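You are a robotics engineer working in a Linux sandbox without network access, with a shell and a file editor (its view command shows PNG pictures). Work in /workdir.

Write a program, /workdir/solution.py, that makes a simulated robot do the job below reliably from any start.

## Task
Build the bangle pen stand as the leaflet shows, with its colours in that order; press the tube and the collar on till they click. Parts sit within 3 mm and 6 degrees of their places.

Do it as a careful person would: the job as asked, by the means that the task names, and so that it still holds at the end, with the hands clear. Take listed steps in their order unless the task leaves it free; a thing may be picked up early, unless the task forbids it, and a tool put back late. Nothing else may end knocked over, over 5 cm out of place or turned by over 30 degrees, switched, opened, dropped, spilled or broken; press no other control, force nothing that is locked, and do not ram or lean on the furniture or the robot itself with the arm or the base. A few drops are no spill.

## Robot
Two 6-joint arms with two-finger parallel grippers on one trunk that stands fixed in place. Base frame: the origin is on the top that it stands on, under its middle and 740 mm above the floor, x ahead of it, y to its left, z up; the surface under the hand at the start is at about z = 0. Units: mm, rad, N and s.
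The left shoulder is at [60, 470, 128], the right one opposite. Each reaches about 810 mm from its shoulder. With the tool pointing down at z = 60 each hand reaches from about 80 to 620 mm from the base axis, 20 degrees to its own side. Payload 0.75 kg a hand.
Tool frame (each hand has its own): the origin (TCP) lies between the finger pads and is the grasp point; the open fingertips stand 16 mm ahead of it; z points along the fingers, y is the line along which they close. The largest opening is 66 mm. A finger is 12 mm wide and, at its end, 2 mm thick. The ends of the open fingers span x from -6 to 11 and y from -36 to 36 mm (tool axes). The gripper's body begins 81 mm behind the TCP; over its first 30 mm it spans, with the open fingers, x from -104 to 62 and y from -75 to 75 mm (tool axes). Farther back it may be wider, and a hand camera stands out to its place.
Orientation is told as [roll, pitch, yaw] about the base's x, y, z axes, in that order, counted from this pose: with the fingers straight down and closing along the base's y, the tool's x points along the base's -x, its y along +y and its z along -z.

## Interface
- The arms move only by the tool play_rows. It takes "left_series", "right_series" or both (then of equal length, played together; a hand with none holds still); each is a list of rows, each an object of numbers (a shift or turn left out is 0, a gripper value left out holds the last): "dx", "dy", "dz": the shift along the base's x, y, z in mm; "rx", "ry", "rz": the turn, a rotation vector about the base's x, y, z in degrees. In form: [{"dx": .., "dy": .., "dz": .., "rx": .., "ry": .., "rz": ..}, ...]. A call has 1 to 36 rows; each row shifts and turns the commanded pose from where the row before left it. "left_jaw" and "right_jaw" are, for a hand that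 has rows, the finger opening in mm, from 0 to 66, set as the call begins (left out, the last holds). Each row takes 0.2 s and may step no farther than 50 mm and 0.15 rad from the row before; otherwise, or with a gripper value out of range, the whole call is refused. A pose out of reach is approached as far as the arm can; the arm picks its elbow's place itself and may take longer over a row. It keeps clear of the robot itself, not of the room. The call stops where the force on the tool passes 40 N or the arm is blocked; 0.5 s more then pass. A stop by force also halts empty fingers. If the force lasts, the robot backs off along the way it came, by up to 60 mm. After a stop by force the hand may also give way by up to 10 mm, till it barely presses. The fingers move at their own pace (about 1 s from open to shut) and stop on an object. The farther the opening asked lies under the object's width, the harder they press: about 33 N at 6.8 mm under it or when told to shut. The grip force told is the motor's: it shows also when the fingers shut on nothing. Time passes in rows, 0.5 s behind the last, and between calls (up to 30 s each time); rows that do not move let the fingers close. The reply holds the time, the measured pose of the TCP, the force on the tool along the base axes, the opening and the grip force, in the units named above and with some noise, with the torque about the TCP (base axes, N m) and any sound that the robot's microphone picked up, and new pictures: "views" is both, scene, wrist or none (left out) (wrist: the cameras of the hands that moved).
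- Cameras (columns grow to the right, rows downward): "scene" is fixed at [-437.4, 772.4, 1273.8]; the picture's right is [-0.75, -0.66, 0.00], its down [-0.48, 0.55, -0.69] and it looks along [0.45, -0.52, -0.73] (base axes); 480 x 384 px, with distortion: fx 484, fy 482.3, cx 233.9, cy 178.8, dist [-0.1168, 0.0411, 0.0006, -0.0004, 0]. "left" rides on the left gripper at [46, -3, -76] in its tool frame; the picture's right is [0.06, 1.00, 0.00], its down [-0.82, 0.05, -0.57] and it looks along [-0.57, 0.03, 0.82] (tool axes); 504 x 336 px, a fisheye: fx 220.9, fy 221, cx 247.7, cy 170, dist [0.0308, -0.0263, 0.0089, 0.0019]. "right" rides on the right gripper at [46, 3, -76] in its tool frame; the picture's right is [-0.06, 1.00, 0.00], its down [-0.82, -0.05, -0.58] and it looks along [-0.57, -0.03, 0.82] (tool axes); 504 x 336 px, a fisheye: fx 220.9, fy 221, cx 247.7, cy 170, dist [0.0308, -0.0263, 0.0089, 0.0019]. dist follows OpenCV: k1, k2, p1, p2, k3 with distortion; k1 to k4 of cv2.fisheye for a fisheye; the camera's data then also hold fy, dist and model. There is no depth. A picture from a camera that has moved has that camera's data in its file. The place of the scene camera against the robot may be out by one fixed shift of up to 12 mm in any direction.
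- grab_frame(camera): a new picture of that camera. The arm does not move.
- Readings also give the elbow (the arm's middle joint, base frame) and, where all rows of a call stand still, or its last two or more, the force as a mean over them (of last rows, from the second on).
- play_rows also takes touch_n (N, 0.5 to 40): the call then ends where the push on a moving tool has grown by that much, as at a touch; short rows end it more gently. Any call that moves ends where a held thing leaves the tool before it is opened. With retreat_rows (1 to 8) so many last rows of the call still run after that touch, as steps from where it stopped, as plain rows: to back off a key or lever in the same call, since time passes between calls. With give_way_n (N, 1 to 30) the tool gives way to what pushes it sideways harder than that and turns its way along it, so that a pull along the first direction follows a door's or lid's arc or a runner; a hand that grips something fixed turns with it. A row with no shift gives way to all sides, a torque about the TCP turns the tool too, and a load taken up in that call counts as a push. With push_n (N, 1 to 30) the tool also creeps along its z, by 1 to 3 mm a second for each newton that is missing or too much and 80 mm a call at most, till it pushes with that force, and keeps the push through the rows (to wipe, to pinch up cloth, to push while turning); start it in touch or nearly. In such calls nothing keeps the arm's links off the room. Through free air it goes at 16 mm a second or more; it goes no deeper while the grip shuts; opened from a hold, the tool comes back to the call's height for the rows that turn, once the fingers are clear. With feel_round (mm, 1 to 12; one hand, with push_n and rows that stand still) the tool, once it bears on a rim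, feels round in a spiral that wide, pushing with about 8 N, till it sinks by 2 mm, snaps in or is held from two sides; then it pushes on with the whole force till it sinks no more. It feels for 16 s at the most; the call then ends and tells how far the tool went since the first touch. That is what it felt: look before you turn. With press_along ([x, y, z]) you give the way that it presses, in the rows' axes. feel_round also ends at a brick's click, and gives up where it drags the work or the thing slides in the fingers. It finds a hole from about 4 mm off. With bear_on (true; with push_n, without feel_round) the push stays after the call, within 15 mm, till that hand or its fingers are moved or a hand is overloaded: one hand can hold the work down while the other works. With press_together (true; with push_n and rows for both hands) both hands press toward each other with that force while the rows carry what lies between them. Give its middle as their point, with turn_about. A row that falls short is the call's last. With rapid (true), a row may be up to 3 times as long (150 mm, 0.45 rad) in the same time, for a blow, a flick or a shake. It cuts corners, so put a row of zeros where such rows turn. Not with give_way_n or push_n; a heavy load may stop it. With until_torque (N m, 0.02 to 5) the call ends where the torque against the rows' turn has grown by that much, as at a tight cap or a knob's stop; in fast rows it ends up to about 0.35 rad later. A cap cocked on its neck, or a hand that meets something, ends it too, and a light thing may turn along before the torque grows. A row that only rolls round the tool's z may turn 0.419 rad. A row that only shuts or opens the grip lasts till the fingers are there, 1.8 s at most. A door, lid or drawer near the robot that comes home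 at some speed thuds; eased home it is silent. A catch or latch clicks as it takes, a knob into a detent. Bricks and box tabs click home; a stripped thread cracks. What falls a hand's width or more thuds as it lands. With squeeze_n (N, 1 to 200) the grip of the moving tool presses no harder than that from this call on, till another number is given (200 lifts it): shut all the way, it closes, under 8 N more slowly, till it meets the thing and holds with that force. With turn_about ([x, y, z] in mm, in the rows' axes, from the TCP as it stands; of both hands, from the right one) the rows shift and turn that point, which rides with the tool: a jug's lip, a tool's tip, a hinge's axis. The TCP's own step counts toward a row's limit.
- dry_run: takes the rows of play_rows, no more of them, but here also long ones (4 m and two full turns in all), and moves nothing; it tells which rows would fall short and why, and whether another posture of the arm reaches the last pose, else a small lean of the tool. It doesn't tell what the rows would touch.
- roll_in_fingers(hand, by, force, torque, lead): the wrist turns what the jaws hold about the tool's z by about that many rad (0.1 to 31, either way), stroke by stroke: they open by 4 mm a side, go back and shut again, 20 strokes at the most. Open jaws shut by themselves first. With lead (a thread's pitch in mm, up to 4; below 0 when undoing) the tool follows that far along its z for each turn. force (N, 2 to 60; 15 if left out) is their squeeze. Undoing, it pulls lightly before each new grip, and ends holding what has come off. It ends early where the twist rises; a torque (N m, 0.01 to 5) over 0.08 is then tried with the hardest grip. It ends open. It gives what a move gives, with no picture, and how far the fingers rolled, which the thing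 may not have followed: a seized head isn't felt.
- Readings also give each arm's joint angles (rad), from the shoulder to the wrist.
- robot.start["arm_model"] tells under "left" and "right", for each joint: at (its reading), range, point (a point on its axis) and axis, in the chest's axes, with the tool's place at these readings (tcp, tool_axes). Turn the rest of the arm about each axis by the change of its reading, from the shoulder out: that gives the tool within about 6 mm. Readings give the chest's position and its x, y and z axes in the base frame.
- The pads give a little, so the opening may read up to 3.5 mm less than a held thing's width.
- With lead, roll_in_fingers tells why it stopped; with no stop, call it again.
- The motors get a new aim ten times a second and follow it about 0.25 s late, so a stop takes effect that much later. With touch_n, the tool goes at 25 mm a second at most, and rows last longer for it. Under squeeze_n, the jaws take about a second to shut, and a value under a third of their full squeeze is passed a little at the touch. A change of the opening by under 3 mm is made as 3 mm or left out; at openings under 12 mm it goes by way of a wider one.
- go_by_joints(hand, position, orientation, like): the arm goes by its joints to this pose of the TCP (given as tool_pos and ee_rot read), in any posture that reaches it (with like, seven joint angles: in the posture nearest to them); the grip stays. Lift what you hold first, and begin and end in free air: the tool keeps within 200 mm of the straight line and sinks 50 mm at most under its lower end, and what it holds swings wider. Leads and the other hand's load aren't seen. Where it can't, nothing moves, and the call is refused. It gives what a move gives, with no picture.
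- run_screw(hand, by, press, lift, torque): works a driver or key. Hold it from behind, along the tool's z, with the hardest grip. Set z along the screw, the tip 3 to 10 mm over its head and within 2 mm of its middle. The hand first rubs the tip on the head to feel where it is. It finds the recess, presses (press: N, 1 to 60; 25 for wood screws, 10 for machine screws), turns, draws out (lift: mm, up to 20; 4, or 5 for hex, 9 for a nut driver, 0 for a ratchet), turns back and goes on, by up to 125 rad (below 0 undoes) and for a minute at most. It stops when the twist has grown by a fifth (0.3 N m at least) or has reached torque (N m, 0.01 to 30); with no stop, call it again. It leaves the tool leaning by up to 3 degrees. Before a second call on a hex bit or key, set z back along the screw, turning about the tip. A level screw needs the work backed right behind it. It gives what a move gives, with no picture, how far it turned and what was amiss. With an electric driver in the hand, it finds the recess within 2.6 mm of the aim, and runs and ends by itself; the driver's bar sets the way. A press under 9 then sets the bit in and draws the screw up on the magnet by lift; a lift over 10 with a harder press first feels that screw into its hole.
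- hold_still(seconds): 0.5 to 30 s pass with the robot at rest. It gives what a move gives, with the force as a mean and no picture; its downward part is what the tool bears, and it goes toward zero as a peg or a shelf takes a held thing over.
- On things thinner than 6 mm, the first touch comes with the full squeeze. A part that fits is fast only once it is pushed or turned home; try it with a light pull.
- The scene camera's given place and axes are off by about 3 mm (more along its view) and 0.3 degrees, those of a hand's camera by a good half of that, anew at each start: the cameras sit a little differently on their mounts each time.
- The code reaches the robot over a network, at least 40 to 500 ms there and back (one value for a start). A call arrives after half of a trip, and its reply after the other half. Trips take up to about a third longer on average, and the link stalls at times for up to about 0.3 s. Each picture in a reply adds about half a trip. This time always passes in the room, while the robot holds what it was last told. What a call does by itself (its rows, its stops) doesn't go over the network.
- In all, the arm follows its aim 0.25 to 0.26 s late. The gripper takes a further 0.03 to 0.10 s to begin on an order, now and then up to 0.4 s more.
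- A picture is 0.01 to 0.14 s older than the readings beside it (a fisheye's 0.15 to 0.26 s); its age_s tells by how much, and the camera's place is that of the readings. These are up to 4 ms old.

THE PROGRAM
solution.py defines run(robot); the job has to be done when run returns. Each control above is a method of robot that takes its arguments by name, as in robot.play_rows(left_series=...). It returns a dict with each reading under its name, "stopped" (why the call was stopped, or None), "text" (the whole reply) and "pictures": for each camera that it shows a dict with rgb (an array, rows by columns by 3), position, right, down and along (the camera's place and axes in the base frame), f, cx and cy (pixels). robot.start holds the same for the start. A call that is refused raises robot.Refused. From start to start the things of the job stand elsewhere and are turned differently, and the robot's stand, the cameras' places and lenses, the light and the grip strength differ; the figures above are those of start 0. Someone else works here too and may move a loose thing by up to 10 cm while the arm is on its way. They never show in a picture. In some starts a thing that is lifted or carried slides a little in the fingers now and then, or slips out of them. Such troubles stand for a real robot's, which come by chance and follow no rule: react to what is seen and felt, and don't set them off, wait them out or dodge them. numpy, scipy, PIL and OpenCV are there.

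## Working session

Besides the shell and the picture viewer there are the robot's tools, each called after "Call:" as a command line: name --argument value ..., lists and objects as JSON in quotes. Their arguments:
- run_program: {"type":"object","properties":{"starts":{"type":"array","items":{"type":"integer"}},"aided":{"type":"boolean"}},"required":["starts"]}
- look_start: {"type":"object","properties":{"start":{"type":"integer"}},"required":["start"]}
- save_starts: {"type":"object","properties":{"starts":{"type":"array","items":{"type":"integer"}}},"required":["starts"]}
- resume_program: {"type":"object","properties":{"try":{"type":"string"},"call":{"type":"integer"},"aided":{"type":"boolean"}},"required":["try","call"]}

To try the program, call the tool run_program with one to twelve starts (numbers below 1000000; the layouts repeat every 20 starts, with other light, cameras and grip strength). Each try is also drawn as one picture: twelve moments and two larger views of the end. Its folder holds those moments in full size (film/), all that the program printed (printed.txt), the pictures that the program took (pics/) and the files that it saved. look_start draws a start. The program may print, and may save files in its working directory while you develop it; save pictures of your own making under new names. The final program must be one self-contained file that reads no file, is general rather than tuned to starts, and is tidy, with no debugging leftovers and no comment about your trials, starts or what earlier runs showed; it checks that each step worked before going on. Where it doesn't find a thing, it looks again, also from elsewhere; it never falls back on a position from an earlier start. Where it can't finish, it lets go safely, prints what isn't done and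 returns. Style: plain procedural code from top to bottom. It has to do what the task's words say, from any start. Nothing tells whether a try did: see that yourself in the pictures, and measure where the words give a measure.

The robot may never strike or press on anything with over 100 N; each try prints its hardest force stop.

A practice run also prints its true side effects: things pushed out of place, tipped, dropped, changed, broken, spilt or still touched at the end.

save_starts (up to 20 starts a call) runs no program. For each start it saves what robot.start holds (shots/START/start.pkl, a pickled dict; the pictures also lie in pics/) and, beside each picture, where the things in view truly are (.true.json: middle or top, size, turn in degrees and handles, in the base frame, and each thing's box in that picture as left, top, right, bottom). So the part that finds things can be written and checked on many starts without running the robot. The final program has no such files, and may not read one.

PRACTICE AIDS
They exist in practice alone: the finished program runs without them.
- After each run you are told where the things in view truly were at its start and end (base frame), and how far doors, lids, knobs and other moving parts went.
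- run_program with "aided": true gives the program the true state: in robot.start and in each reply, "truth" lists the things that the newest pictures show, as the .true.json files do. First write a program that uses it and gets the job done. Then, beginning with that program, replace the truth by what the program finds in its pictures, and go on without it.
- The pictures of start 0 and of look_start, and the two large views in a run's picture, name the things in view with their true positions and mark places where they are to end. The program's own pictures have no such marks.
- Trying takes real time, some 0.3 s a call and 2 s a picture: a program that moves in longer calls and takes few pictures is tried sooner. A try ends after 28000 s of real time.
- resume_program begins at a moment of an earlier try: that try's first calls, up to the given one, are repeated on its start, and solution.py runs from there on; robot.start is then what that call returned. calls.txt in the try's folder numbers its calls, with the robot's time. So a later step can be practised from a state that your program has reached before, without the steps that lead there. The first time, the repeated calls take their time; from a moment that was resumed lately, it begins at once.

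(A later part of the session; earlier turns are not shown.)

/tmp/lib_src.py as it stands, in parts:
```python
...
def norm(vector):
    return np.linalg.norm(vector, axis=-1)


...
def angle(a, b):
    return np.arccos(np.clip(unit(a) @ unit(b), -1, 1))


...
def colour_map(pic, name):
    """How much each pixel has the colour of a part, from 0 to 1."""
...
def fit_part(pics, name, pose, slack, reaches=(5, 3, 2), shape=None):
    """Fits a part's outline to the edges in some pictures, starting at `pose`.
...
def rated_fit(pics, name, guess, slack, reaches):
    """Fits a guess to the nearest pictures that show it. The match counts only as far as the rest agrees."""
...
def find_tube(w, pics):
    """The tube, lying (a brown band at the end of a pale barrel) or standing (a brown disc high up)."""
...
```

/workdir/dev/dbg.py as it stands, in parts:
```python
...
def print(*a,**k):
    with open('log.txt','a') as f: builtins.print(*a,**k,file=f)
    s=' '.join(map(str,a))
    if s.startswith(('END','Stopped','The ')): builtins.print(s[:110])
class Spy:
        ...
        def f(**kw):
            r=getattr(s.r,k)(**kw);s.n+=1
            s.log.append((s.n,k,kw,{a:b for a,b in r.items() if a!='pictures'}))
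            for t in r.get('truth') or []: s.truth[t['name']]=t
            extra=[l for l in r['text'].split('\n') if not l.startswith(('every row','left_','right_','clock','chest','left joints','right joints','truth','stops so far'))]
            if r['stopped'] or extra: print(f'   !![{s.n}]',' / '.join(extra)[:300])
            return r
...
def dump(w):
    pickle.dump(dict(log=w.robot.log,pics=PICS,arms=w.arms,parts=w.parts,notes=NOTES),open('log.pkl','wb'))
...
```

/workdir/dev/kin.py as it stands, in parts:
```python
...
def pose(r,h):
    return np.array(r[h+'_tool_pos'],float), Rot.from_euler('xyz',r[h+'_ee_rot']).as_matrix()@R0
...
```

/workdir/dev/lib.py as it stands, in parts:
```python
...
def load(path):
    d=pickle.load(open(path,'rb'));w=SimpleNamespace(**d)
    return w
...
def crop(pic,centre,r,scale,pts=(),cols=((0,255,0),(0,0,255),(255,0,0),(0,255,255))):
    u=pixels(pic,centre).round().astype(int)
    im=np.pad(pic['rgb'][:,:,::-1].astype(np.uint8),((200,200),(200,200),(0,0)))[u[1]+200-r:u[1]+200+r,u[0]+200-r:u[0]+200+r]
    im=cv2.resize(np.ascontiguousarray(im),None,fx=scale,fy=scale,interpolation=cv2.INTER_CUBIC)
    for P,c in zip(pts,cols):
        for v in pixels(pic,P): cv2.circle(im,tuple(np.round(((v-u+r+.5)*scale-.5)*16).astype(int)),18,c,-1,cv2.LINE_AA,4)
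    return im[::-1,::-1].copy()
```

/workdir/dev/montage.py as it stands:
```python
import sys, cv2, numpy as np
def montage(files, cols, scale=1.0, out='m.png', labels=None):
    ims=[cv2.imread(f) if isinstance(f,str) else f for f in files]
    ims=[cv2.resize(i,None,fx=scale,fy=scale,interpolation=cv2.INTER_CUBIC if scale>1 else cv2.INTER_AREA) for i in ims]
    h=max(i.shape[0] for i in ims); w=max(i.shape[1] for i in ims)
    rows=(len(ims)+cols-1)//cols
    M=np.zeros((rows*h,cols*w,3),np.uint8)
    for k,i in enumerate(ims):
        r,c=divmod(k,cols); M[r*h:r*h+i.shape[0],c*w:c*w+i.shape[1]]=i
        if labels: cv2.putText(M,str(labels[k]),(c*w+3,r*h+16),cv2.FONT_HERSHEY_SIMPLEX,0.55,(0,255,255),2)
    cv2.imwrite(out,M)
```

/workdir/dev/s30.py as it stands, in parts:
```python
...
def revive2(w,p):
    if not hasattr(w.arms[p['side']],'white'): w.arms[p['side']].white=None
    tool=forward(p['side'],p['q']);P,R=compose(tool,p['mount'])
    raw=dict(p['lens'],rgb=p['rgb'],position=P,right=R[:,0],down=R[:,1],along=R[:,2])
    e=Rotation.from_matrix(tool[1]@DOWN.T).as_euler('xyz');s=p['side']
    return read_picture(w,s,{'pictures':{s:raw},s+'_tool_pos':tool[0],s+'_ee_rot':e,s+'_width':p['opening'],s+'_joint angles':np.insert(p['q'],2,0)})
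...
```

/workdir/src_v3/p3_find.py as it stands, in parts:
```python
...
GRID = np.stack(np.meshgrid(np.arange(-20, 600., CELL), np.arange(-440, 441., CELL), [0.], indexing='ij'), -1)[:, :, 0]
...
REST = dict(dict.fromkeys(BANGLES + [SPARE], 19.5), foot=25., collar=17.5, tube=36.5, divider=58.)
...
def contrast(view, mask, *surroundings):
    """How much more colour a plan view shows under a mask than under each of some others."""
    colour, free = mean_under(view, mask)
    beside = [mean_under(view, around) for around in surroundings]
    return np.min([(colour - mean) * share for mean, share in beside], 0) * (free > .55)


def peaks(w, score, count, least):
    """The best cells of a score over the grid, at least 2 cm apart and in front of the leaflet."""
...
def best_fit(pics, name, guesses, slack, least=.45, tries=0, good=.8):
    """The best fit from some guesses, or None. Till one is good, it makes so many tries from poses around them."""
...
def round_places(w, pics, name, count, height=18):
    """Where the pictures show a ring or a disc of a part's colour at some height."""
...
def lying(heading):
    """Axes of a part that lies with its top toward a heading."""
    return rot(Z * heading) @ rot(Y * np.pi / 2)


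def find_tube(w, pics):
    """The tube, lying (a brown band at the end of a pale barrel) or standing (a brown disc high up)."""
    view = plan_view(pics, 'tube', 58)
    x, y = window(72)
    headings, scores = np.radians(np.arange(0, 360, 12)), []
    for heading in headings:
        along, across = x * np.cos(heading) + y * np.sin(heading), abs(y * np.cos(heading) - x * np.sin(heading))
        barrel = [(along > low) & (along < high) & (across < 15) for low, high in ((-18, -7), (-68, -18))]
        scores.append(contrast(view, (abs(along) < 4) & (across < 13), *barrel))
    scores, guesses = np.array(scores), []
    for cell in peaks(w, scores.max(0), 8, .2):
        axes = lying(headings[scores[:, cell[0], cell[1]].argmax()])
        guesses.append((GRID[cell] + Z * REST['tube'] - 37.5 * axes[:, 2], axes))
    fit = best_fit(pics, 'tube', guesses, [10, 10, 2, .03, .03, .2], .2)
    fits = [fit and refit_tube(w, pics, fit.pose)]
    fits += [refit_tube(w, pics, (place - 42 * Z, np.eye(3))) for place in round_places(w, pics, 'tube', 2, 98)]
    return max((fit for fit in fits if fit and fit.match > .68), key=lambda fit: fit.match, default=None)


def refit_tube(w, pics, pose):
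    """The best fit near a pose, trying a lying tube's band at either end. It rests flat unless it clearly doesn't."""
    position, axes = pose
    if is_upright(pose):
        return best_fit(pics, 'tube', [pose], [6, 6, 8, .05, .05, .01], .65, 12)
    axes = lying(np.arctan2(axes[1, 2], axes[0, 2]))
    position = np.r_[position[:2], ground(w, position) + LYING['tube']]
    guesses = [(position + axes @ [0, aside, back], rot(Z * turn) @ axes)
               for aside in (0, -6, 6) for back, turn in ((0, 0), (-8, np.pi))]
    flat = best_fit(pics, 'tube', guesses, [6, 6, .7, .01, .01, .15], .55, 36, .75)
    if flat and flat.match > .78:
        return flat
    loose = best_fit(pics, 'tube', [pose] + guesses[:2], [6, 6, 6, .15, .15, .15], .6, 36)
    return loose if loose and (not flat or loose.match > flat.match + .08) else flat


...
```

```bash
cd /workdir/runs/048_start186; sed -n 1,95p log.txt | cut -c1-230
```

```text
{'foot': array([311.2,  39.1,  25. ]), 'red': array([432.7, 136.7,  19.6]), 'yellow': array([240.5, 160.7,  19.2]), 'green': array([ 360.4, -106.2,   19.5]), 'blue': array([ 179.8, -150.5,   11.1]), 'pink': array([202.6,  26.3,  1
== checkpoint tube call 17 t 78.7
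   XX PRETEND no room
tube: no room
   axis [0.5 0.2]
  [19] inplace tube False [ 0.2  1.7 73.8] [-1.2 -3.3  0.9] m0.16 v0.99 ([468.0, 30.0, 37.0], 90, 150.0, [12.0, 61.0]) ([303.0, 40.0, 25.0], 0, -90.0, [12.0, 38.0])
NOT IN PLACE tube 19
   axis [0.  0.2]
  [22] inplace tube False [ 1.1  0.1 71. ] [ 2.4 -1.6 -0.2] m0.19 v0.99 ([468.0, 30.0, 37.0], 90, 150.0, [12.0, 61.0]) ([303.0, 40.0, 25.0], 0, -90.0, [12.0, 38.0])
NOT IN PLACE tube 22
  SEARCH tube [475.1  28.   38.6]
  SEARCH found 33 [451.9 255.2  37.5] ax[54.5 -2.2 17.5] ([468.0, 30.0, 37.0], 90, 150.0, [12.0, 61.0])
  reach left tube lean 72
  [36] refit tube ('[446.4 240.3  51.4] ax[43.4  0.7 37.4]', array([ -5.5, -14.9,  13.9]), 0.62, 0.98) ([468.0, 30.0, 37.0], 90, 150.0, [12.0, 61.0])
   MOVED tube [451.9 255.2  37.5] [446.4 240.3  51.4] ([468.0, 30.0, 37.0], 90, 150.0, [12.0, 61.0])
  reach left tube lean 49
  [39] refit tube None ([468.0, 30.0, 37.0], 90, 150.0, [12.0, 61.0])
  SEARCH tube [446.4 240.3  51.4]
  SEARCH found 45 [452.6 278.6  34.6] ax[54.5 -1.5 17.5] ([468.0, 30.0, 37.0], 90, 150.0, [12.0, 61.0])
  reach left tube lean 72
  [48] refit tube None ([468.0, 30.0, 37.0], 90, 150.0, [12.0, 61.0])
  SEARCH tube [452.6 278.6  36.5]
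  SEARCH found 54 [479.6  26.7  35.5] ax[-42.2  38.4  -5.3] ([468.0, 30.0, 37.0], 90, 150.0, [12.0, 61.0])
  reach left tube lean 80
  [57] refit tube ('[478.4  26.6  37.4] ax[ 40.3 -40.7  -0.8]', array([-1.1, -0.1,  0.9]), 0.86, 0.85) ([468.0, 30.0, 37.0], 90, 150.0, [12.0, 61.0])
  reach left tube lean 106
  [60] refit tube ('[477.6  27.2  38. ] ax[ 40.2 -40.8  -0.2]', array([-0.8,  0.6,  0.6]), 0.92, 0.99) ([468.0, 30.0, 37.0], 90, 150.0, [12.0, 61.0])
  [62] refit tube ('[477.5  27.6  38.6] ax[ 40.3 -40.8  -0.3]', array([-0.9,  1. ,  1.2]), 0.91, 0.99) ([468.0, 30.0, 37.0], 90, 150.0, [12.0, 61.0])
   [66] glide 1.1 [ 0.5 -0.4  1.1]
   closed [67] tcp [468.7  37.2  44. ] lag [ -3.2   1.9 -13.4] F [-3.8, 2.8, 0.5] w 47.5 6.5
  [69] held l tube [-11.2   1.6   9.4] ax[-55.4   0.   14.5] m0.82 v0.85 | rel [167.1 -10.   86.8] ax[ 40.2 -40.8   1.4] w 47.5 ([470.0, 32.0, 85.0], 90, 46.0, [59.0, 112.0])
  handover left
  [71] held l tube [-11.6   1.7   8.9] ax[-55.2  -0.5  15.3] m0.82 v0.87 | rel [-92.9 -37.9 125.5] ax[ 27.7 -48.3  13.4] w 47.5 ([211.0, 2.0, 126.0], 77, 102.0, [91.0, 161.0])
   [80] glide -0.8 [-0.6  0.4 -0.7]
   closed [81] tcp [232.7 -27.8 131.8] lag [-2.5 -2.9 -9.8] F [-3.9, -4.2, 0.9] w 47.3 6.6
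  [85] held r tube [ 3.7 -0.2 34.8] ax[ -8.4   2.4 -56.6] m0.81 v0.72 | rel [-94.2 -35.8 123.5] ax[ 27.8 -48.1  14. ] w 47.3 ([211.0, 4.0, 123.0], 76, 103.0, [87.0, 159.0])
== checkpoint put_tube call 86 t 289.9
  [88] held r tube [ 3.4 -1.3 35.1] ax[ -8.5   2.5 -56.6] m0.92 v0.71 | rel [ -1.9   0.6 103.8] ax[ 0.5  0.3 57.3] w 47.3 ([303.0, 41.0, 103.0], 1, -173.0, [60.0, 145.0])
   axis [-0.3  0.4]
   [92] glide -0.6 [ 0.8 -0.4 -0.6]
  [93] held r tube [ 3.4 -1.4 35. ] ax[ -8.6   2.4 -56.6] m0.96 v0.72 | rel [ 0.2 -0.6 89.4] ax[-0.3 -0.7 57.3] w 47.3 ([304.0, 40.0, 88.0], 1, -172.0, [46.0, 131.0])
   axis [-0.2  0.2]
   [101] glide 2.1 [0.2 0.3 2.1]
  [102] held r tube [ 3.5 -1.2 34.7] ax[ -9.6   1.9 -56.5] m0.95 v0.71 | rel [-0.6 -0.3 72.3] ax[ 0.1 -0.8 57.3] w 47.3 ([303.0, 40.0, 71.0], 1, -172.0, [29.0, 114.0])
   [102] glide -5.7 [-0.6 -0.6 -5.7]
   [103] glide 0.3 [ 0.4 -0.9  0.3]
   axis [-0.1  0.2]
  [108] inplace tube True [-0.6  0.8 70.1] [-0.3 -0.2 -0.5] m0.85 v0.99 ([303.0, 40.0, 71.0], 0, -172.0, [29.0, 113.0]) ([303.0, 40.0, 25.0], 0, -90.0, [12.0, 38.0])
== checkpoint press_tube call 108 t 329.1
   axis [0.1 0.5]
   [119] glide 0.4 [-0.  -0.2  0.4]
   !![120] heard: snap
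   press 8 [120] tcp [310.8  37.4 109.8] lag [-0.7 -5.1  2.9] F [3.7, -8.7, 15.7] w 21.3 0.1
== checkpoint red call 123 t 358.0
  reach left red lean 0
  [126] refit red ('[433.5 137.1  21.1] ax[-0.1 -0.  57.3]', array([ 0.3,  0.2, -0.4]), 0.79, 0.99) ([423.0, 139.0, 20.0], 0, 129.0, [12.0, 27.0])
  [128] refit red ('[433.2 136.9  21.5] ax[-0.1  0.1 57.3]', array([ 0.,  0., -0.]), 0.71, 0.99) ([423.0, 139.0, 20.0], 0, 129.0, [12.0, 27.0])
   [132] glide 0.2 [0.9 0.4 0.2]
   closed [133] tcp [433.5 136.8  33.7] lag [-0.6  1.1 -7.1] F [0.5, 0.5, 6.2] w 57.1 12.6
  [135] held l red [ 0.5  2.2 12. ] ax[  0.4  -0.3 -57.3] m0.85 v0.83 | rel [122.7  98.9  75.9] ax[-0.9  0.3 57.3] w 57.1 ([425.0, 140.0, 74.0], 1, 129.0, [66.0, 82.0])
== checkpoint put_red call 135 t 376.0
  [137] held l red [ 0.9  1.8 12.5] ax[  0.3  -0.3 -57.3] m0.72 v0.83 | rel [ -2.1  -1.1 140.5] ax[-0.1  0.2 57.3] w 57.1 ([302.0, 39.0, 140.0], 1, 108.0, [132.0, 148.0])
   axis [0.  0.6]
   [139] glide 0.4 [-0.  -0.3  0.4]
  [140] held l red [ 1.2  1.9 11.8] ax[ -0.2  -0.1 -57.3] m0.79 v0.84 | rel [ -0.    0.7 130.3] ax[ 0.4 -0.3 57.3] w 57.1 ([304.0, 41.0, 129.0], 1, 108.0, [121.0, 137.0])
   axis [-0.   0.9]
   [145] glide -11.4 [ -0.4   0.7 -11.4]
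   XX measure_held the red is not to be seen in the hand
red: the red is not to be seen in the hand
   XX SETDOWN red
   [159] glide 0.4 [ 0.1 -0.1  0.4]
   XX DOWN [453.3 -70.2  60.2] ([447.0, -68.0, 58.0], 0, 87.0, [12.0, 104.0])
   axis [0.3 0.7]
  [165] inplace red False 0.00 ([242.0, 278.0, 20.0], 0, 128.0, [12.0, 27.0]) ([303.0, 41.0, 25.0], 0, -90.0, [12.0, 38.0])
NOT IN PLACE red 165
   axis [-0.   0.8]
  [168] inplace red False 0.00 ([242.0, 278.0, 20.0], 0, 128.0, [12.0, 27.0]) ([303.0, 41.0, 25.0], 0, -90.0, [12.0, 38.0])
NOT IN PLACE red 168
  reach left red lean 0
  [172] refit red ('[253.9 277.8  19.4] ax[-0.2  0.1 57.3]', array([ 0. , -0. , -0.1]), 0.78, 0.99) ([242.0, 278.0, 20.0], 0, 128.0, [12.0, 27.0])
  [174] refit red ('[253.7 277.7  19.9] ax[-0.1 -0.  57.3]', array([-0.1,  0. ,  0.4]), 0.7, 0.99) ([242.0, 278.0, 20.0], 0, 128.0, [12.0, 27.0])
   [178] glide -1.5 [-0.2 -0.3 -1.5]
   closed [179] tcp [253.5 277.2  31.1] lag [-0.8 -0.1 -7. ] F [2.3, -2.0, 8.4] w 57.0 16.7
  [181] held l red [ 0.5  2.2 11.1] ax[  0.5  -0.5 -57.3] m0.86 v0.82 | rel [-55.9 238.6  70.8] ax[-1.1  0.1 57.3] w 57.0 ([245.0, 278.0, 70.0], 0, 128.0, [62.0, 78.0])
== checkpoint put_red call 181 t 460.3
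  [183] held l red [ 1.3  2.2 10.9] ax[  0.1  -0.4 -57.3] m0.80 v0.84 | rel [  0.2   2.3 141.7] ax[ 0.4 -0.6 57.3] w 57.0 ([304.0, 42.0, 141.0], 1, 107.0, [133.0, 149.0])
   axis [0.2 1.2]
   [187] glide -2.0 [ 0.1  0.4 -2. ]
  [188] held l red [ 1.   1.8 10.7] ax[ -0.1  -0.1 -57.3] m0.79 v0.83 | rel [  0.1   1.3 127.7] ax[ 0.3 -0.  57.3] w 57.0 ([304.0, 41.0, 127.0], 1, 106.0, [119.0, 135.0])
   axis [0.2 1.1]
   [193] glide 1.3 [-0.4  0.8  1.3]
  [194] held l red [ 0.8  1.9 11.6] ax[  0.8  -0.7 -57.3] m0.62 v0.82 | rel [ -0.1   1.8 109.8] ax[-0.5  0.3 57.3] w 57.0 ([304.0, 42.0, 110.0], 1, 105.0, [102.0, 118.0])
   [200] glide 0.3 [-0.4 -0.2  0.3]
   [202] glide 0.9 [-0.3 -0.3  0.9]
   axis [ 0.4 -0.5]
```

```bash
cd /workdir/dev; cat lib.py; cat pm.py; cat res.sh; cat inject.py; ls ../shots | tr '\n' ' '
```

```text
import sys,pickle,glob,time,os
src=''.join(open(f).read() for f in sorted(glob.glob('/workdir/src/p*.py')))
open('/tmp/lib_src.py','w').write(src)
exec(compile(src,'/tmp/lib_src.py','exec'))
from montage import montage
np.set_printoptions(precision=2,suppress=True,linewidth=190)
def truth_of(L):
    T={}
    for t in L:
        for n in list(COLOURS):
            if (n+' silk' in t['name']) or (n in('tube','divider','collar','foot') and n in t['name']): T[n]=t
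    return T
def true_pos(t): return np.array([t['centre'][0],t['centre'][1],(sum(t['foot_top_z'])/2+t['centre'][2])/2],float)
def draw(pic,items,scale=2,crop=None):
    im=cv2.resize(np.ascontiguousarray(pic['rgb'][:,:,::-1].astype(np.uint8)),None,fx=scale,fy=scale,interpolation=cv2.INTER_CUBIC)
    for it in items:
        name,pose=it[:2];col=it[2] if len(it)>2 else (0,255,0)
        sh=SHAPES[name] if isinstance(name,str) else name
        P=outline(sh,compose(inverse(pose),pic['pose'])[0])[0]
        for u in pixels(pic,P@pose[1].T+pose[0]): cv2.circle(im,tuple(np.round(((u+.5)*scale-.5)*16).astype(int)),10,col,-1,cv2.LINE_AA,4)
    if crop is not None:
        u=(pixels(pic,crop[0])*scale).astype(int);r=int(crop[1]*scale)
        im=np.pad(im,((r+400,r+400),(r+400,r+400),(0,0)))[u[1]+400:u[1]+400+2*r,u[0]+400:u[0]+400+2*r]
    return im[::-1,::-1].copy()
def load(path):
    d=pickle.load(open(path,'rb'));w=SimpleNamespace(**d)
    return w
def revive(w,p):
    "rebuild a full picture from a slim one"
    tool=forward(p['side'],p['q']);P,R=compose(tool,p['mount'])
    raw=dict(p['lens'],rgb=p['rgb'],position=P,right=R[:,0],down=R[:,1],along=R[:,2])
    e=Rotation.from_matrix(tool[1]@DOWN.T).as_euler('xyz')
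    s=p['side'];pic=read_picture(w,s,{'pictures':{s:raw},s+'_tool_pos':tool[0],s+'_ee_rot':e,s+'_width':p['opening']})
    return pic
def crop(pic,centre,r,scale,pts=(),cols=((0,255,0),(0,0,255),(255,0,0),(0,255,255))):
    u=pixels(pic,centre).round().astype(int)
    im=np.pad(pic['rgb'][:,:,::-1].astype(np.uint8),((200,200),(200,200),(0,0)))[u[1]+200-r:u[1]+200+r,u[0]+200-r:u[0]+200+r]
    im=cv2.resize(np.ascontiguousarray(im),None,fx=scale,fy=scale,interpolation=cv2.INTER_CUBIC)
    for P,c in zip(pts,cols):
        for v in pixels(pic,P): cv2.circle(im,tuple(np.round(((v-u+r+.5)*scale-.5)*16).astype(int)),18,c,-1,cv2.LINE_AA,4)
    return im[::-1,::-1].copy()
import sys,glob,cv2
from montage import montage
run=glob.glob(f'/workdir/runs/{sys.argv[1]}*')[0];a,b=int(sys.argv[2]),int(sys.argv[3])
fs=[f for f in sorted(glob.glob(run+'/pics/*.png')) if a<=int(f.split('/')[-1][:3])<=b]
montage([cv2.imread(f)[::-1,::-1][40:,70:-70].copy() for f in fs],4,1.3,sys.argv[4] if len(sys.argv)>4 else '/workdir/m.png',[f.split('/')[-1] for f in fs])
#!/bin/bash
# res.sh RUN TAG : builds solution.py that continues from a checkpoint (TAG = part name)
cd /workdir
R=$(ls -d runs/$1* | head -1)
cat src/p*.py dev/dbg.py > solution.py
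cat >> solution.py <<F
def run(robot):
    w=restore(robot,'/workdir/$R/ck_$2.pkl')
    try:
        for name in ['tube']+BANGLES+['divider','collar']:
            if name not in w.built:
                add_part(w,name)
                if '$3'=='one': break
        for side in SIDES: park(w,side)
    finally: dump(w);print('END calls',w.robot.n,'t',w.reply['clock'],'built',len(w.built))
F
grep "checkpoint $2 " $R/log.txt; echo $R


# ======== dev only: deliberate drops, to exercise the recovery
PLAN={}
PHASE=[None]
def _phase(p):
    def f(*a,**k): PHASE[0]=p
    return f
wrap('close_on',None,lambda r,w,s,n,*p:PHASE.__setitem__(0,'lift' if len(w.held)==1 else 'both'))
wrap('hand_over',_phase('offer'))
wrap('put_on',_phase('carry'))
wrap('let_go',_phase(None))
wrap('free_hands',_phase(None))
def _mh(r,w,side):
    if PHASE[0]=='carry': PHASE[0]='hover'
wrap('measure_held',None,_mh)
_take=Spy.__getattr__
def _get(s,k):
    f=_take(s,k)
    if k!='play_rows': return f
    def g(**kw):
        w=W[0]
        for side,held in w.held.items():
            rows=kw.get(side+'_series');todo=PLAN.get(held.name)
            if rows and any(rows) and todo and todo[0][0]==PHASE[0]:
                phase,share=todo.pop(0);n=int(len(rows)*share)
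                if n: f(**{side+'_series':rows[:n]})
                f(**{side+'_series':[{}]*3,side+'_jaw':66. if held.name!='divider' else 20.})
                r=f(**{side+'_series':[{}]*5,side+'_jaw':0.})
                print('   XX INJECT',held.name,phase,r[side+'_tool_pos'],truth(w,held.name))
                return f(**dict(kw,**{side+'_series':rows[n:]}))
        return f(**kw)
    return g
Spy.__getattr__=_get
def make_plan(robot):
    rng=np.random.default_rng(int(abs(robot.start['left_tool_pos'][0]*10+robot.start['right_wrist_force'][0]*1e5+robot.start['left_wrist_force'][1]*1e7)))
    for name,phase in [(rng.choice(BANGLES[:2]),'carry'),(rng.choice(BANGLES[2:]),'hover'),('divider',str(rng.choice(['carry','lift']))),('collar',str(rng.choice(['carry','hover'])))]:
        PLAN[str(name)]=[(phase,rng.uniform(.3,.7))]
    print('   XX PLAN',{k:(v[0][0],round(v[0][1],1)) for k,v in PLAN.items()})
_run2=run
def run(robot):
    make_plan(robot);_run2(robot)
ATTEMPTS=3
0 1 10 1000 1001 1002 1003 1004 1005 1006 1007 1008 1009 1010 1011 1012 1013 1014 1015 1016 1017 1018 1019 1020 1021 1022 1023 1024 1025 1026 1027 1028 1029 1030 1031 1032 1033 1034 1035 1036 1037 1038 1039 11 12 13 14 15 16 17 18 19 2 213 3 4 5 6 7 8 9 
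```

```bash
cd /workdir/dev; nproc; ls -d ../runs/*/ck_tube.pkl | wc -l; ls -d ../runs/*/ck_tube.pkl | sed 's/.*runs\///; s/\/ck.*//' | tr '\n' ' '; cat > s47.py <<'E'
from s30 import *
import multiprocessing as mp
def state(run):
    d=pickle.load(open(f'/workdir/runs/{run}/log.pkl','rb'));w=load(f'/workdir/runs/{run}/ck_tube.pkl');w.tumbled=set();return w,d
def one(run):
    try: w,d=state(run)
    except Exception as e: return []
    if 'tube' not in w.parts: return []
    T=w.parts['tube'];out=[]
    for k,p in enumerate(d['pics'][:16]):
        if 'n' in p or 'rgb' not in p: continue
        pic=revive2(w,p);t0=time.process_time();f=find_tube(w,[pic]);dt=time.process_time()-t0
        g=fit_part([pic],'tube',T,[2,2,2,.02,.02,.02])
        vis=g.view>.7 and norm(pic['pose'][0]-T[0])<330
        ok=bool(f) and norm(f.pose[0]-T[0])<12 and angle(f.pose[1][:,2],T[1][:,2])<.3
        out.append((run,k,vis,bool(f),ok,g.match,dt,f and f.match,f and f.pose))
    return out
if __name__=='__main__':
    runs=sorted(r.split('/')[-2] for r in glob.glob('/workdir/runs/*/ck_tube.pkl'))
    runs=[r for r in runs if int(r[:3])>=int(sys.argv[1])]
    with mp.Pool() as P: R=sum(P.map(one,runs,1),[])
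    pickle.dump(R,open('/tmp/s47.pkl','wb'))
    V=[r for r in R if r[2]]
    print('pics',len(R),'visible',len(V),'found ok',sum(r[4] for r in V),'wrong in visible',sum(r[3] and not r[4] for r in V),'wrong all',sum(r[3] and not r[4] for r in R),'t',np.mean([r[6] for r in R]))
    for r in R:
        if r[3] and not r[4]: print('WRONG',r[0],r[1],r[2],round(r[7],2),r[8][0],r[8][1][:,2])
    print('MISS',[(r[0],r[1],round(float(r[5]),2)) for r in V if not r[3]][:60])
E
time OMP_NUM_THREADS=1 python s47.py 30
```

```text
2
86
008_start100 009_start100 016_start100 019_start101 019_start102 019_start103 019_start104 019_start105 019_start106 020_start106 021_start101 021_start102 021_start103 021_start106 022_start113 023_start114 023_start115 023_start116 023_start117 023_start118 023_start119 023_start120 023_start121 024_start134 024_start135 024_start137 024_start139 027_start122 027_start123 027_start124 027_start125 027_start126 027_start127 028_start127 028_start128 028_start129 028_start130 028_start131 028_start132 029_start140 029_start141 029_start142 029_start143 029_start144 029_start155 030_start145 030_start146 030_start147 030_start148 031_start149 031_start150 031_start151 031_start152 032_start153 032_start154 032_start156 032_start157 033_start160 033_start161 033_start162 033_start163 033_start164 033_start165 039_start1015 039_start213 039_start215 039_start217 040_start168 040_start171 040_start174 040_start179 040_start215 040_start217 043_start225 043_start226 043_start228 047_start180 047_start183 047_start186 047_start188 047_start195 047_start196 048_start173 048_start176 048_start186 048_start200 
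Still running in the background as job /tmp/bash_jobs.1000/8f6b5f21de9a (pid 28605).
```

```bash
tail -n +4 /tmp/bash_jobs.1000/8f6b5f21de9a/stdout | cut -c1-3000; cat /tmp/bash_jobs.1000/8f6b5f21de9a/stderr
```

```text
WRONG 030_start145 0 False 0.75 [434.7  84.9 106.9] [-0.89 -0.   -0.46]
WRONG 032_start154 0 True 0.71 [302.57  26.73 120.83] [-0.03  0.13  0.99]
WRONG 032_start154 12 False 0.81 [417.28 -16.58  38.74] [-0.66 -0.74 -0.14]
WRONG 032_start156 3 False 0.69 [397.88  -8.41  36.83] [ 0.44  0.89 -0.09]
WRONG 032_start157 6 False 0.7 [261.75  30.46 103.35] [-0.3   0.18  0.94]
WRONG 033_start161 8 True 0.71 [282.43  67.81   7.25] [ 0.93  0.35 -0.09]
WRONG 033_start164 2 False 0.7 [403.29 192.05  63.23] [-0.91  0.   -0.42]
WRONG 033_start164 7 False 0.71 [403.27 135.76  66.8 ] [-0.92  0.   -0.38]
WRONG 039_start1015 7 False 0.69 [469.05  21.03  34.6 ] [-0.84  0.   -0.54]
WRONG 039_start217 12 False 0.8 [433.03  14.64  37.43] [-0.87 -0.48 -0.04]
WRONG 040_start171 12 False 0.73 [ 170.25 -205.76   17.65] [-0.02 -0.09  1.  ]
WRONG 040_start171 15 False 0.69 [306.91 -67.95  94.58] [ 0.   -0.38  0.92]
WRONG 040_start174 9 False 0.7 [410.9  -21.06  37.41] [-0.68 -0.73 -0.01]
WRONG 040_start174 12 False 0.79 [416.81 -15.24  37.38] [-0.67 -0.73 -0.1 ]
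WRONG 040_start174 13 False 0.69 [259.64 -46.48 114.19] [-0.26 -0.17  0.95]
WRONG 040_start179 13 False 0.73 [259.24   4.78  91.92] [-0.24 -0.35  0.91]
WRONG 040_start217 5 False 0.69 [430.23  16.87  39.56] [-0.77 -0.63 -0.06]
WRONG 040_start217 12 False 0.86 [432.4   12.69  43.6 ] [-0.88 -0.44 -0.18]
WRONG 043_start226 3 False 0.73 [477.74  27.78  36.31] [-0.76  0.65 -0.03]
WRONG 043_start226 5 False 0.77 [480.09  25.01  36.09] [-0.69  0.72 -0.11]
WRONG 043_start226 6 False 0.69 [475.53  26.56  36.7 ] [-0.64  0.76 -0.08]
WRONG 043_start226 9 False 0.72 [541.48 -16.9   24.68] [-0.7   0.72  0.  ]
WRONG 047_start183 3 False 0.75 [385.1   27.05  25.74] [ 0.21  0.98 -0.05]
WRONG 047_start186 6 False 0.7 [474.1   27.96  36.23] [-0.66  0.75 -0.04]
WRONG 047_start195 1 False 0.72 [ 377.5  -286.59   20.75] [-0.14 -0.09  0.99]
WRONG 047_start196 3 False 0.76 [397.56  -8.31  36.83] [ 0.45  0.89 -0.05]
WRONG 048_start173 6 True 0.69 [258.8   63.93 114.15] [-0.24  0.12  0.96]
WRONG 048_start176 0 True 0.69 [273.51  27.36 115.45] [-0.03  0.15  0.99]
WRONG 048_start176 2 False 0.72 [451.63 181.62  56.27] [-0.83  0.01 -0.55]
WRONG 048_start176 3 False 0.8 [397.14  -5.24  36.72] [ 0.44  0.89 -0.05]
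WRONG 048_start176 6 False 0.7 [257.92  92.44 165.15] [ 0.71 -0.01  0.71]
MISS [('031_start149', 2, 0.89), ('031_start150', 0, 0.88), ('031_start150', 7, 0.81), ('031_start150', 14, 0.87), ('032_start153', 2, 0.9), ('032_start156', 0, 0.92), ('032_start157', 0, 0.66), ('032_start157', 14, 0.74), ('033_start161', 0, 0.85), ('033_start161', 14, 0.87), ('033_start163', 0, 0.89), ('033_start164', 0, 0.8), ('033_start164', 4, 0.63), ('033_start164', 5, 0.86), ('033_start165', 0, 0.89), ('039_start213', 1, 0.8), ('039_start213', 2, 0.79), ('039_start213', 6, 0.72), ('039_start213', 7, 0.83), ('039_start213', 8, 0.8), ('039_start215', 8, 0.88), ('040_start179', 7, 0.86), ('040_start179', 14, 0.81), ('040_start215', 8, 0.87), ('043_start226', 7, 0.68), ('043_start226', 8, 0.84), ('043_start226', 14, 0.76), ('043_start228', 5, 0.87), ('047_start183', 0, 0.85), ('047_start186', 7, 0.91), ('047_start186', 8, 0.83), ('047_start188', 6, 0.87), ('047_start195', 6, 0.84), ('047_start195', 8, 0.84), ('047_start196', 0, 0.84), ('047_start196', 14, 0.86), ('048_start173', 1, 0.91), ('048_start173', 2, 0.92), ('048_start186', 7, 0.89), ('048_start186', 8, 0.85)]

real	15m11.019s
user	29m54.446s
sys	0m1.867s
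```

```bash
grep -o "pics .*" /tmp/bash_jobs.1000/8f6b5f21de9a/stdout; cd /workdir/dev; cat > s48.py <<'E'
from s47 import *
L=[('031_start149', 2), ('031_start150', 0), ('031_start150', 14), ('032_start153', 2), ('033_start164', 5), ('039_start213', 7), ('039_start215', 8), ('047_start186', 7),('047_start195', 6),('048_start173', 1),('040_start179', 7),('043_start228', 5)]
ims=[]
for run,k in L:
    w,d=state(run);pic=revive2(w,d['pics'][k]);T=w.parts['tube']
    a=crop(pic,T[0],75,2)
    m=dict(pic,rgb=np.dstack([colour_map(pic,'tube')*255]*3));b=crop(m,T[0],75,2)
    ims.append(np.hstack([a,b]))
montage(ims,3,1,'/workdir/m.png')
E
python s48.py
```

```text
pics 640 visible 138 found ok 94 wrong in visible 4 wrong all 31 t 2.768148723974999
```

View /workdir/m.png

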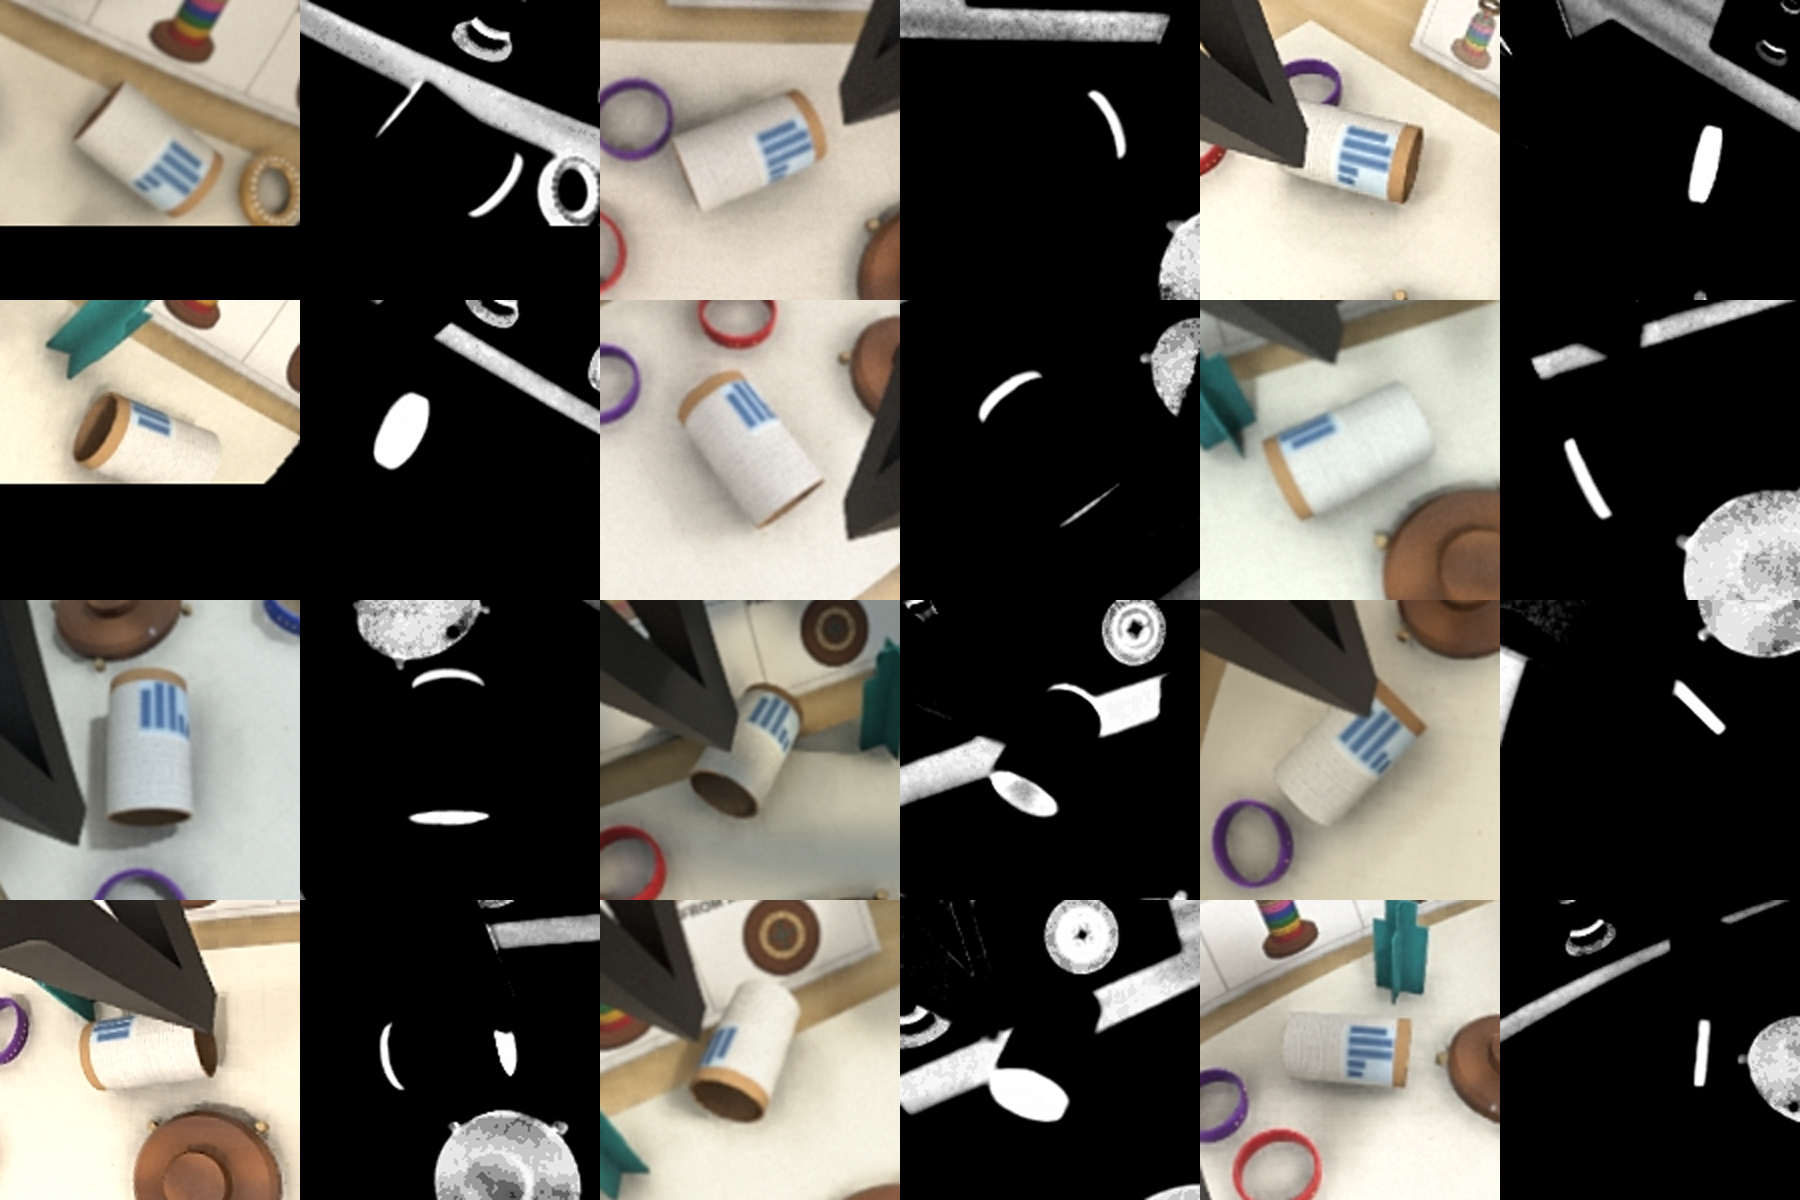

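```bash
cd /workdir; cp -r src src_v4; python - <<'E'
p='src/p3_find.py';s=open(p).read()
old=s[s.index("        barrel = [(along > low)"):s.index("def refit_tube")]
new='''        barrel = [(along > low) & (along < high) & (across < 15) for low, high in ((-18, -7), (-68, -18))]
        band, beside = ((abs(along) < 4) & (across > low) & (across < high) for low, high in ((-1, 13), (32, 42)))
        scores.append(contrast(view, band, beside, *barrel))
    scores, guesses = np.array(scores), []
    for cell, turn in itertools.product(peaks(w, scores.max(0), 7, .15), (0, np.pi)):
        axes = lying(headings[scores[:, cell[0], cell[1]].argmax()] + turn)
        guesses.append((GRID[cell] + Z * REST['tube'] - 37.5 * axes[:, 2], axes))
    fit = best_fit(pics, 'tube', guesses, [10, 10, 2, .03, .03, .2], .2)
    fits = [fit and refit_tube(w, pics, fit.pose)]
    fits += [refit_tube(w, pics, (place - 42 * Z, np.eye(3))) for place in round_places(w, pics, 'tube', 2, 98)]
    fits = [fit for fit in fits if fit and fit.match > (.68 if rests_squarely(fit.pose) else .8)]
    return max(fits, key=lambda fit: fit.match, default=None)


def rests_squarely(pose):
    """Whether the tube lies level or stands straight, at a height where it can."""
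    slope = np.arcsin(min(abs(pose[1][2, 2]), 1))
    return (slope < .15 and 15 < pose[0][2] < 45) or (slope > 1.42 and 35 < pose[0][2] < 90)


'''
s=s.replace(old,new);open(p,'w').write(s)
E
cd dev; cat > s49.py <<'E'
from s47 import *
def two(item):
    run,ks=item;w,d=state(run);T=w.parts['tube'];out=[]
    for k in ks:
        pic=revive2(w,d['pics'][k]);t0=time.process_time();f=find_tube(w,[pic]);dt=time.process_time()-t0
        ok=bool(f) and norm(f.pose[0]-T[0])<12 and angle(f.pose[1][:,2],T[1][:,2])<.3
        out.append((run,k,bool(f),ok,dt,f and f.match,f and f.pose,T))
    return out
if __name__=='__main__':
    R0=pickle.load(open('/tmp/s47.pkl','rb'));items={};vis={}
    for r in R0:
        if r[2] or (r[3] and not r[4]): items.setdefault(r[0],[]).append(r[1]);vis[r[:2]]=r[2]
    with mp.Pool() as P: R=sum(P.map(two,list(items.items()),1),[])
    V=[r for r in R if vis[r[:2]]]
    print('visible',len(V),'ok',sum(r[3] for r in V),'wrong',sum(r[2] and not r[3] for r in R),'t',np.mean([r[4] for r in R]))
    for r in R:
        if r[2] and not r[3]: print('WRONG',r[0],r[1],vis[r[:2]],round(r[5],2),r[6][0]-r[7][0],r[6][1][:,2],r[7][1][:,2])
    print('MISS',[(r[0],r[1]) for r in V if not r[2]])
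E
time OMP_NUM_THREADS=1 python s49.py
```

```text
visible 138 ok 90 wrong 11 t 2.5669882591333333
WRONG 031_start149 6 True 0.71 [-16.5  -73.42  -0.08] [0.27 0.96 0.01] [-0.27 -0.96  0.02]
WRONG 032_start154 12 False 0.81 [0.27 1.02 1.47] [-0.66 -0.74 -0.14] [ 0.69  0.73 -0.01]
WRONG 032_start156 3 False 0.73 [0.04 0.24 0.59] [ 0.42  0.9  -0.09] [-0.37 -0.93  0.01]
WRONG 039_start217 12 False 0.8 [-1.55 -2.19  0.77] [-0.87 -0.48 -0.04] [0.86 0.51 0.01]
WRONG 040_start174 12 False 0.79 [0.05 0.29 0.11] [-0.67 -0.73 -0.1 ] [0.69 0.73 0.  ]
WRONG 040_start217 12 False 0.86 [-1.89 -3.89  7.01] [-0.88 -0.44 -0.18] [0.86 0.51 0.01]
WRONG 043_start226 5 False 0.77 [ 3.25 -1.51 -2.23] [-0.69  0.72 -0.11] [ 0.71 -0.71 -0.  ]
WRONG 043_start226 6 False 0.7 [-1.    0.14 -1.96] [-0.65  0.76 -0.07] [ 0.71 -0.71 -0.  ]
WRONG 047_start183 3 False 0.75 [  1.73 -10.9  -10.68] [ 0.21  0.98 -0.05] [-0.16 -0.99 -0.01]
WRONG 047_start196 3 False 0.84 [-0.55 -0.26  0.15] [ 0.45  0.89 -0.08] [-0.37 -0.93  0.01]
WRONG 048_start176 3 False 0.8 [-0.73  0.93 -0.32] [ 0.44  0.89 -0.05] [-0.37 -0.93  0.01]
MISS [('031_start149', 2), ('031_start149', 3), ('031_start150', 7), ('032_start154', 0), ('032_start157', 0), ('032_start157', 14), ('033_start160', 7), ('033_start160', 8), ('033_start161', 7), ('033_start161', 8), ('033_start161', 14), ('033_start162', 7), ('033_start164', 0), ('033_start164', 4), ('033_start165', 0), ('033_start165', 7), ('033_start165', 14), ('039_start1015', 0), ('039_start1015', 6), ('039_start1015', 13), ('039_start1015', 14), ('039_start213', 2), ('039_start215', 0), ('039_start215', 6), ('039_start215', 13), ('040_start171', 7), ('040_start179', 7), ('040_start179', 8), ('040_start179', 14), ('040_start215', 0), ('040_start215', 6), ('043_start225', 7), ('043_start226',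 7), ('043_start226', 8), ('043_start226', 14), ('047_start180', 7), ('047_start186', 7), ('047_start186', 8), ('047_start195', 0), ('047_start195', 6), ('047_start195', 13), ('048_start173', 2), ('048_start176', 0), ('048_start176', 14), ('048_start186', 7), ('048_start186', 8), ('048_start200', 7)]
real	3m41.204s
user	7m8.074s
sys	0m1.880s
```

```bash
cd /workdir/dev; cat > s50.py <<'E'
from s47 import *
import lib
L=[('031_start149', 2), ('031_start149', 3), ('031_start150', 7), ('032_start154', 0), ('032_start157', 0), ('033_start160', 7), ('033_start160', 8), ('033_start161', 7), ('033_start161', 14), ('033_start162', 7), ('033_start164', 0), ('033_start165', 0), ('033_start165', 7), ('039_start1015', 0), ('039_start1015', 6), ('039_start213', 2), ('039_start215', 13), ('040_start171', 7), ('040_start179', 7),  ('043_start225', 7), ('043_start226', 8), ('047_start180', 7), ('047_start186', 7), ('048_start173', 2), ('048_start176', 14),('048_start200', 7)]
bf=lib.best_fit;C=[]
def spy(pics,name,guesses,*a,**k):
    r=bf(pics,name,guesses,*a,**k);C.append((guesses,r));return r
lib.best_fit=spy
for run,k in L:
    w,d=state(run);pic=revive2(w,d['pics'][k]);T=w.parts['tube'];C.clear()
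    f=find_tube(w,[pic]);G,r=C[0]
    e=[(norm(g[0]-T[0]),np.degrees(angle(g[1][:,2],T[1][:,2]))) for g in G]
    i=int(np.argmin([a+b for a,b in e])) if e else None
    g=rated_fit([pic],'tube',G[i],[10, 10, 2, .03, .03, .2],(7,4,2)) if e else None
    print(run,k,'dist %.0f'%norm(pic['pose'][0]-T[0]),'n',len(G),'nearest',i,e and np.round(e[i]),g and round(float(g.match),2),'chosen',r and (round(float(r.match),2),round(norm(r.pose[0]-T[0])),round(np.degrees(angle(r.pose[1][:,2],T[1][:,2])))),'then',[c[1] and round(float(c[1].match),2) for c in C[1:]])
E
OMP_NUM_THREADS=1 python s50.py
```

```text
031_start149 2 dist 300 n 14 nearest 4 [30. 70.] 0.06 chosen (0.27, 16, 129) then [None, None, None, None]
031_start149 3 dist 329 n 14 nearest 11 [40. 14.] 0.11 chosen (0.35, 176, 62) then [None, None, None, None]
031_start150 7 dist 250 n 14 nearest 11 [46. 42.] 0.11 chosen (0.29, 200, 112) then [None, None, None, None]
032_start154 0 dist 310 n 14 nearest 3 [115.  25.] 0.23 chosen (0.34, 165, 157) then [None, None, 0.71, None]
032_start157 0 dist 321 n 14 nearest 7 [36. 19.] 0.09 chosen (0.37, 126, 146) then [None, None, None, None]
033_start160 7 dist 282 n 14 nearest 4 [ 9. 34.] 0.24 chosen (0.24, 85, 12) then [None, None, None, None]
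033_start160 8 dist 263 n 14 nearest 1 [84.  2.] 0.3 chosen (0.3, 111, 108) then [None, None, None, None]
033_start161 7 dist 243 n 14 nearest 4 [16. 22.] 0.23 chosen (0.56, 196, 49) then [None, None, None, None]
033_start161 14 dist 305 n 14 nearest 1 [22. 10.] 0.16 chosen (0.35, 134, 29) then [None, None, None, None]
033_start162 7 dist 300 n 14 nearest 12 [24. 22.] 0.14 chosen (0.28, 261, 119) then [None, None, None, None]
033_start164 0 dist 320 n 14 nearest 1 [3. 3.] 0.52 chosen (0.53, 76, 179) then [0.61, None, None, None]
033_start165 0 dist 313 n 14 nearest 1 [18.  8.] 0.11 chosen (0.3, 158, 138) then [None, None, None, None]
033_start165 7 dist 282 n 14 nearest 1 [21.  8.] 0.13 chosen (0.3, 37, 123) then [None, None, None, None]
039_start1015 0 dist 265 n 14 nearest 8 [77. 33.] 0.13 chosen (0.31, 173, 30) then [None, None, None, None]
039_start1015 6 dist 268 n 14 nearest 9 [121.  63.] 0.13 chosen (0.23, 137, 92) then [None, None, None, None]
039_start213 2 dist 312 n 14 nearest 1 [28. 25.] 0.2 chosen (0.29, 158, 88) then [None, None, None, None]
039_start215 13 dist 309 n 14 nearest 0 [16. 16.] 0.23 chosen (0.34, 261, 36) then [None, None, None, None]
040_start171 7 dist 302 n 14 nearest 0 [19. 17.] 0.37 chosen (0.48, 319, 102) then [None, None, None, None]
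040_start179 7 dist 295 n 14 nearest 1 [24.  5.] 0.1 chosen (0.25, 65, 26) then [None, None, None, None]
043_start225 7 dist 280 n 14 nearest 1 [20.  8.] 0.11 chosen (0.32, 67, 45) then [None, None, None, None]
043_start226 8 dist 321 n 14 nearest 10 [ 6. 39.] 0.17 chosen (0.29, 33, 89) then [None, None, None, None]
047_start180 7 dist 284 n 14 nearest 4 [ 9. 35.] 0.23 chosen (0.33, 85, 2) then [None, None, None, None]
047_start186 7 dist 307 n 14 nearest 8 [97.  9.] 0.06 chosen (0.31, 79, 135) then [None, None, None, None]
048_start173 2 dist 311 n 14 nearest 1 [25. 25.] 0.3 chosen (0.32, 159, 91) then [None, None, None, None]
048_start176 14 dist 264 n 14 nearest 1 [17.  8.] 0.21 chosen (0.27, 148, 13) then [None, None, None, 0.71]
048_start200 7 dist 286 n 14 nearest 4 [ 9. 34.] 0.24 chosen (0.31, 223, 97) then [None, None, None, None]
```

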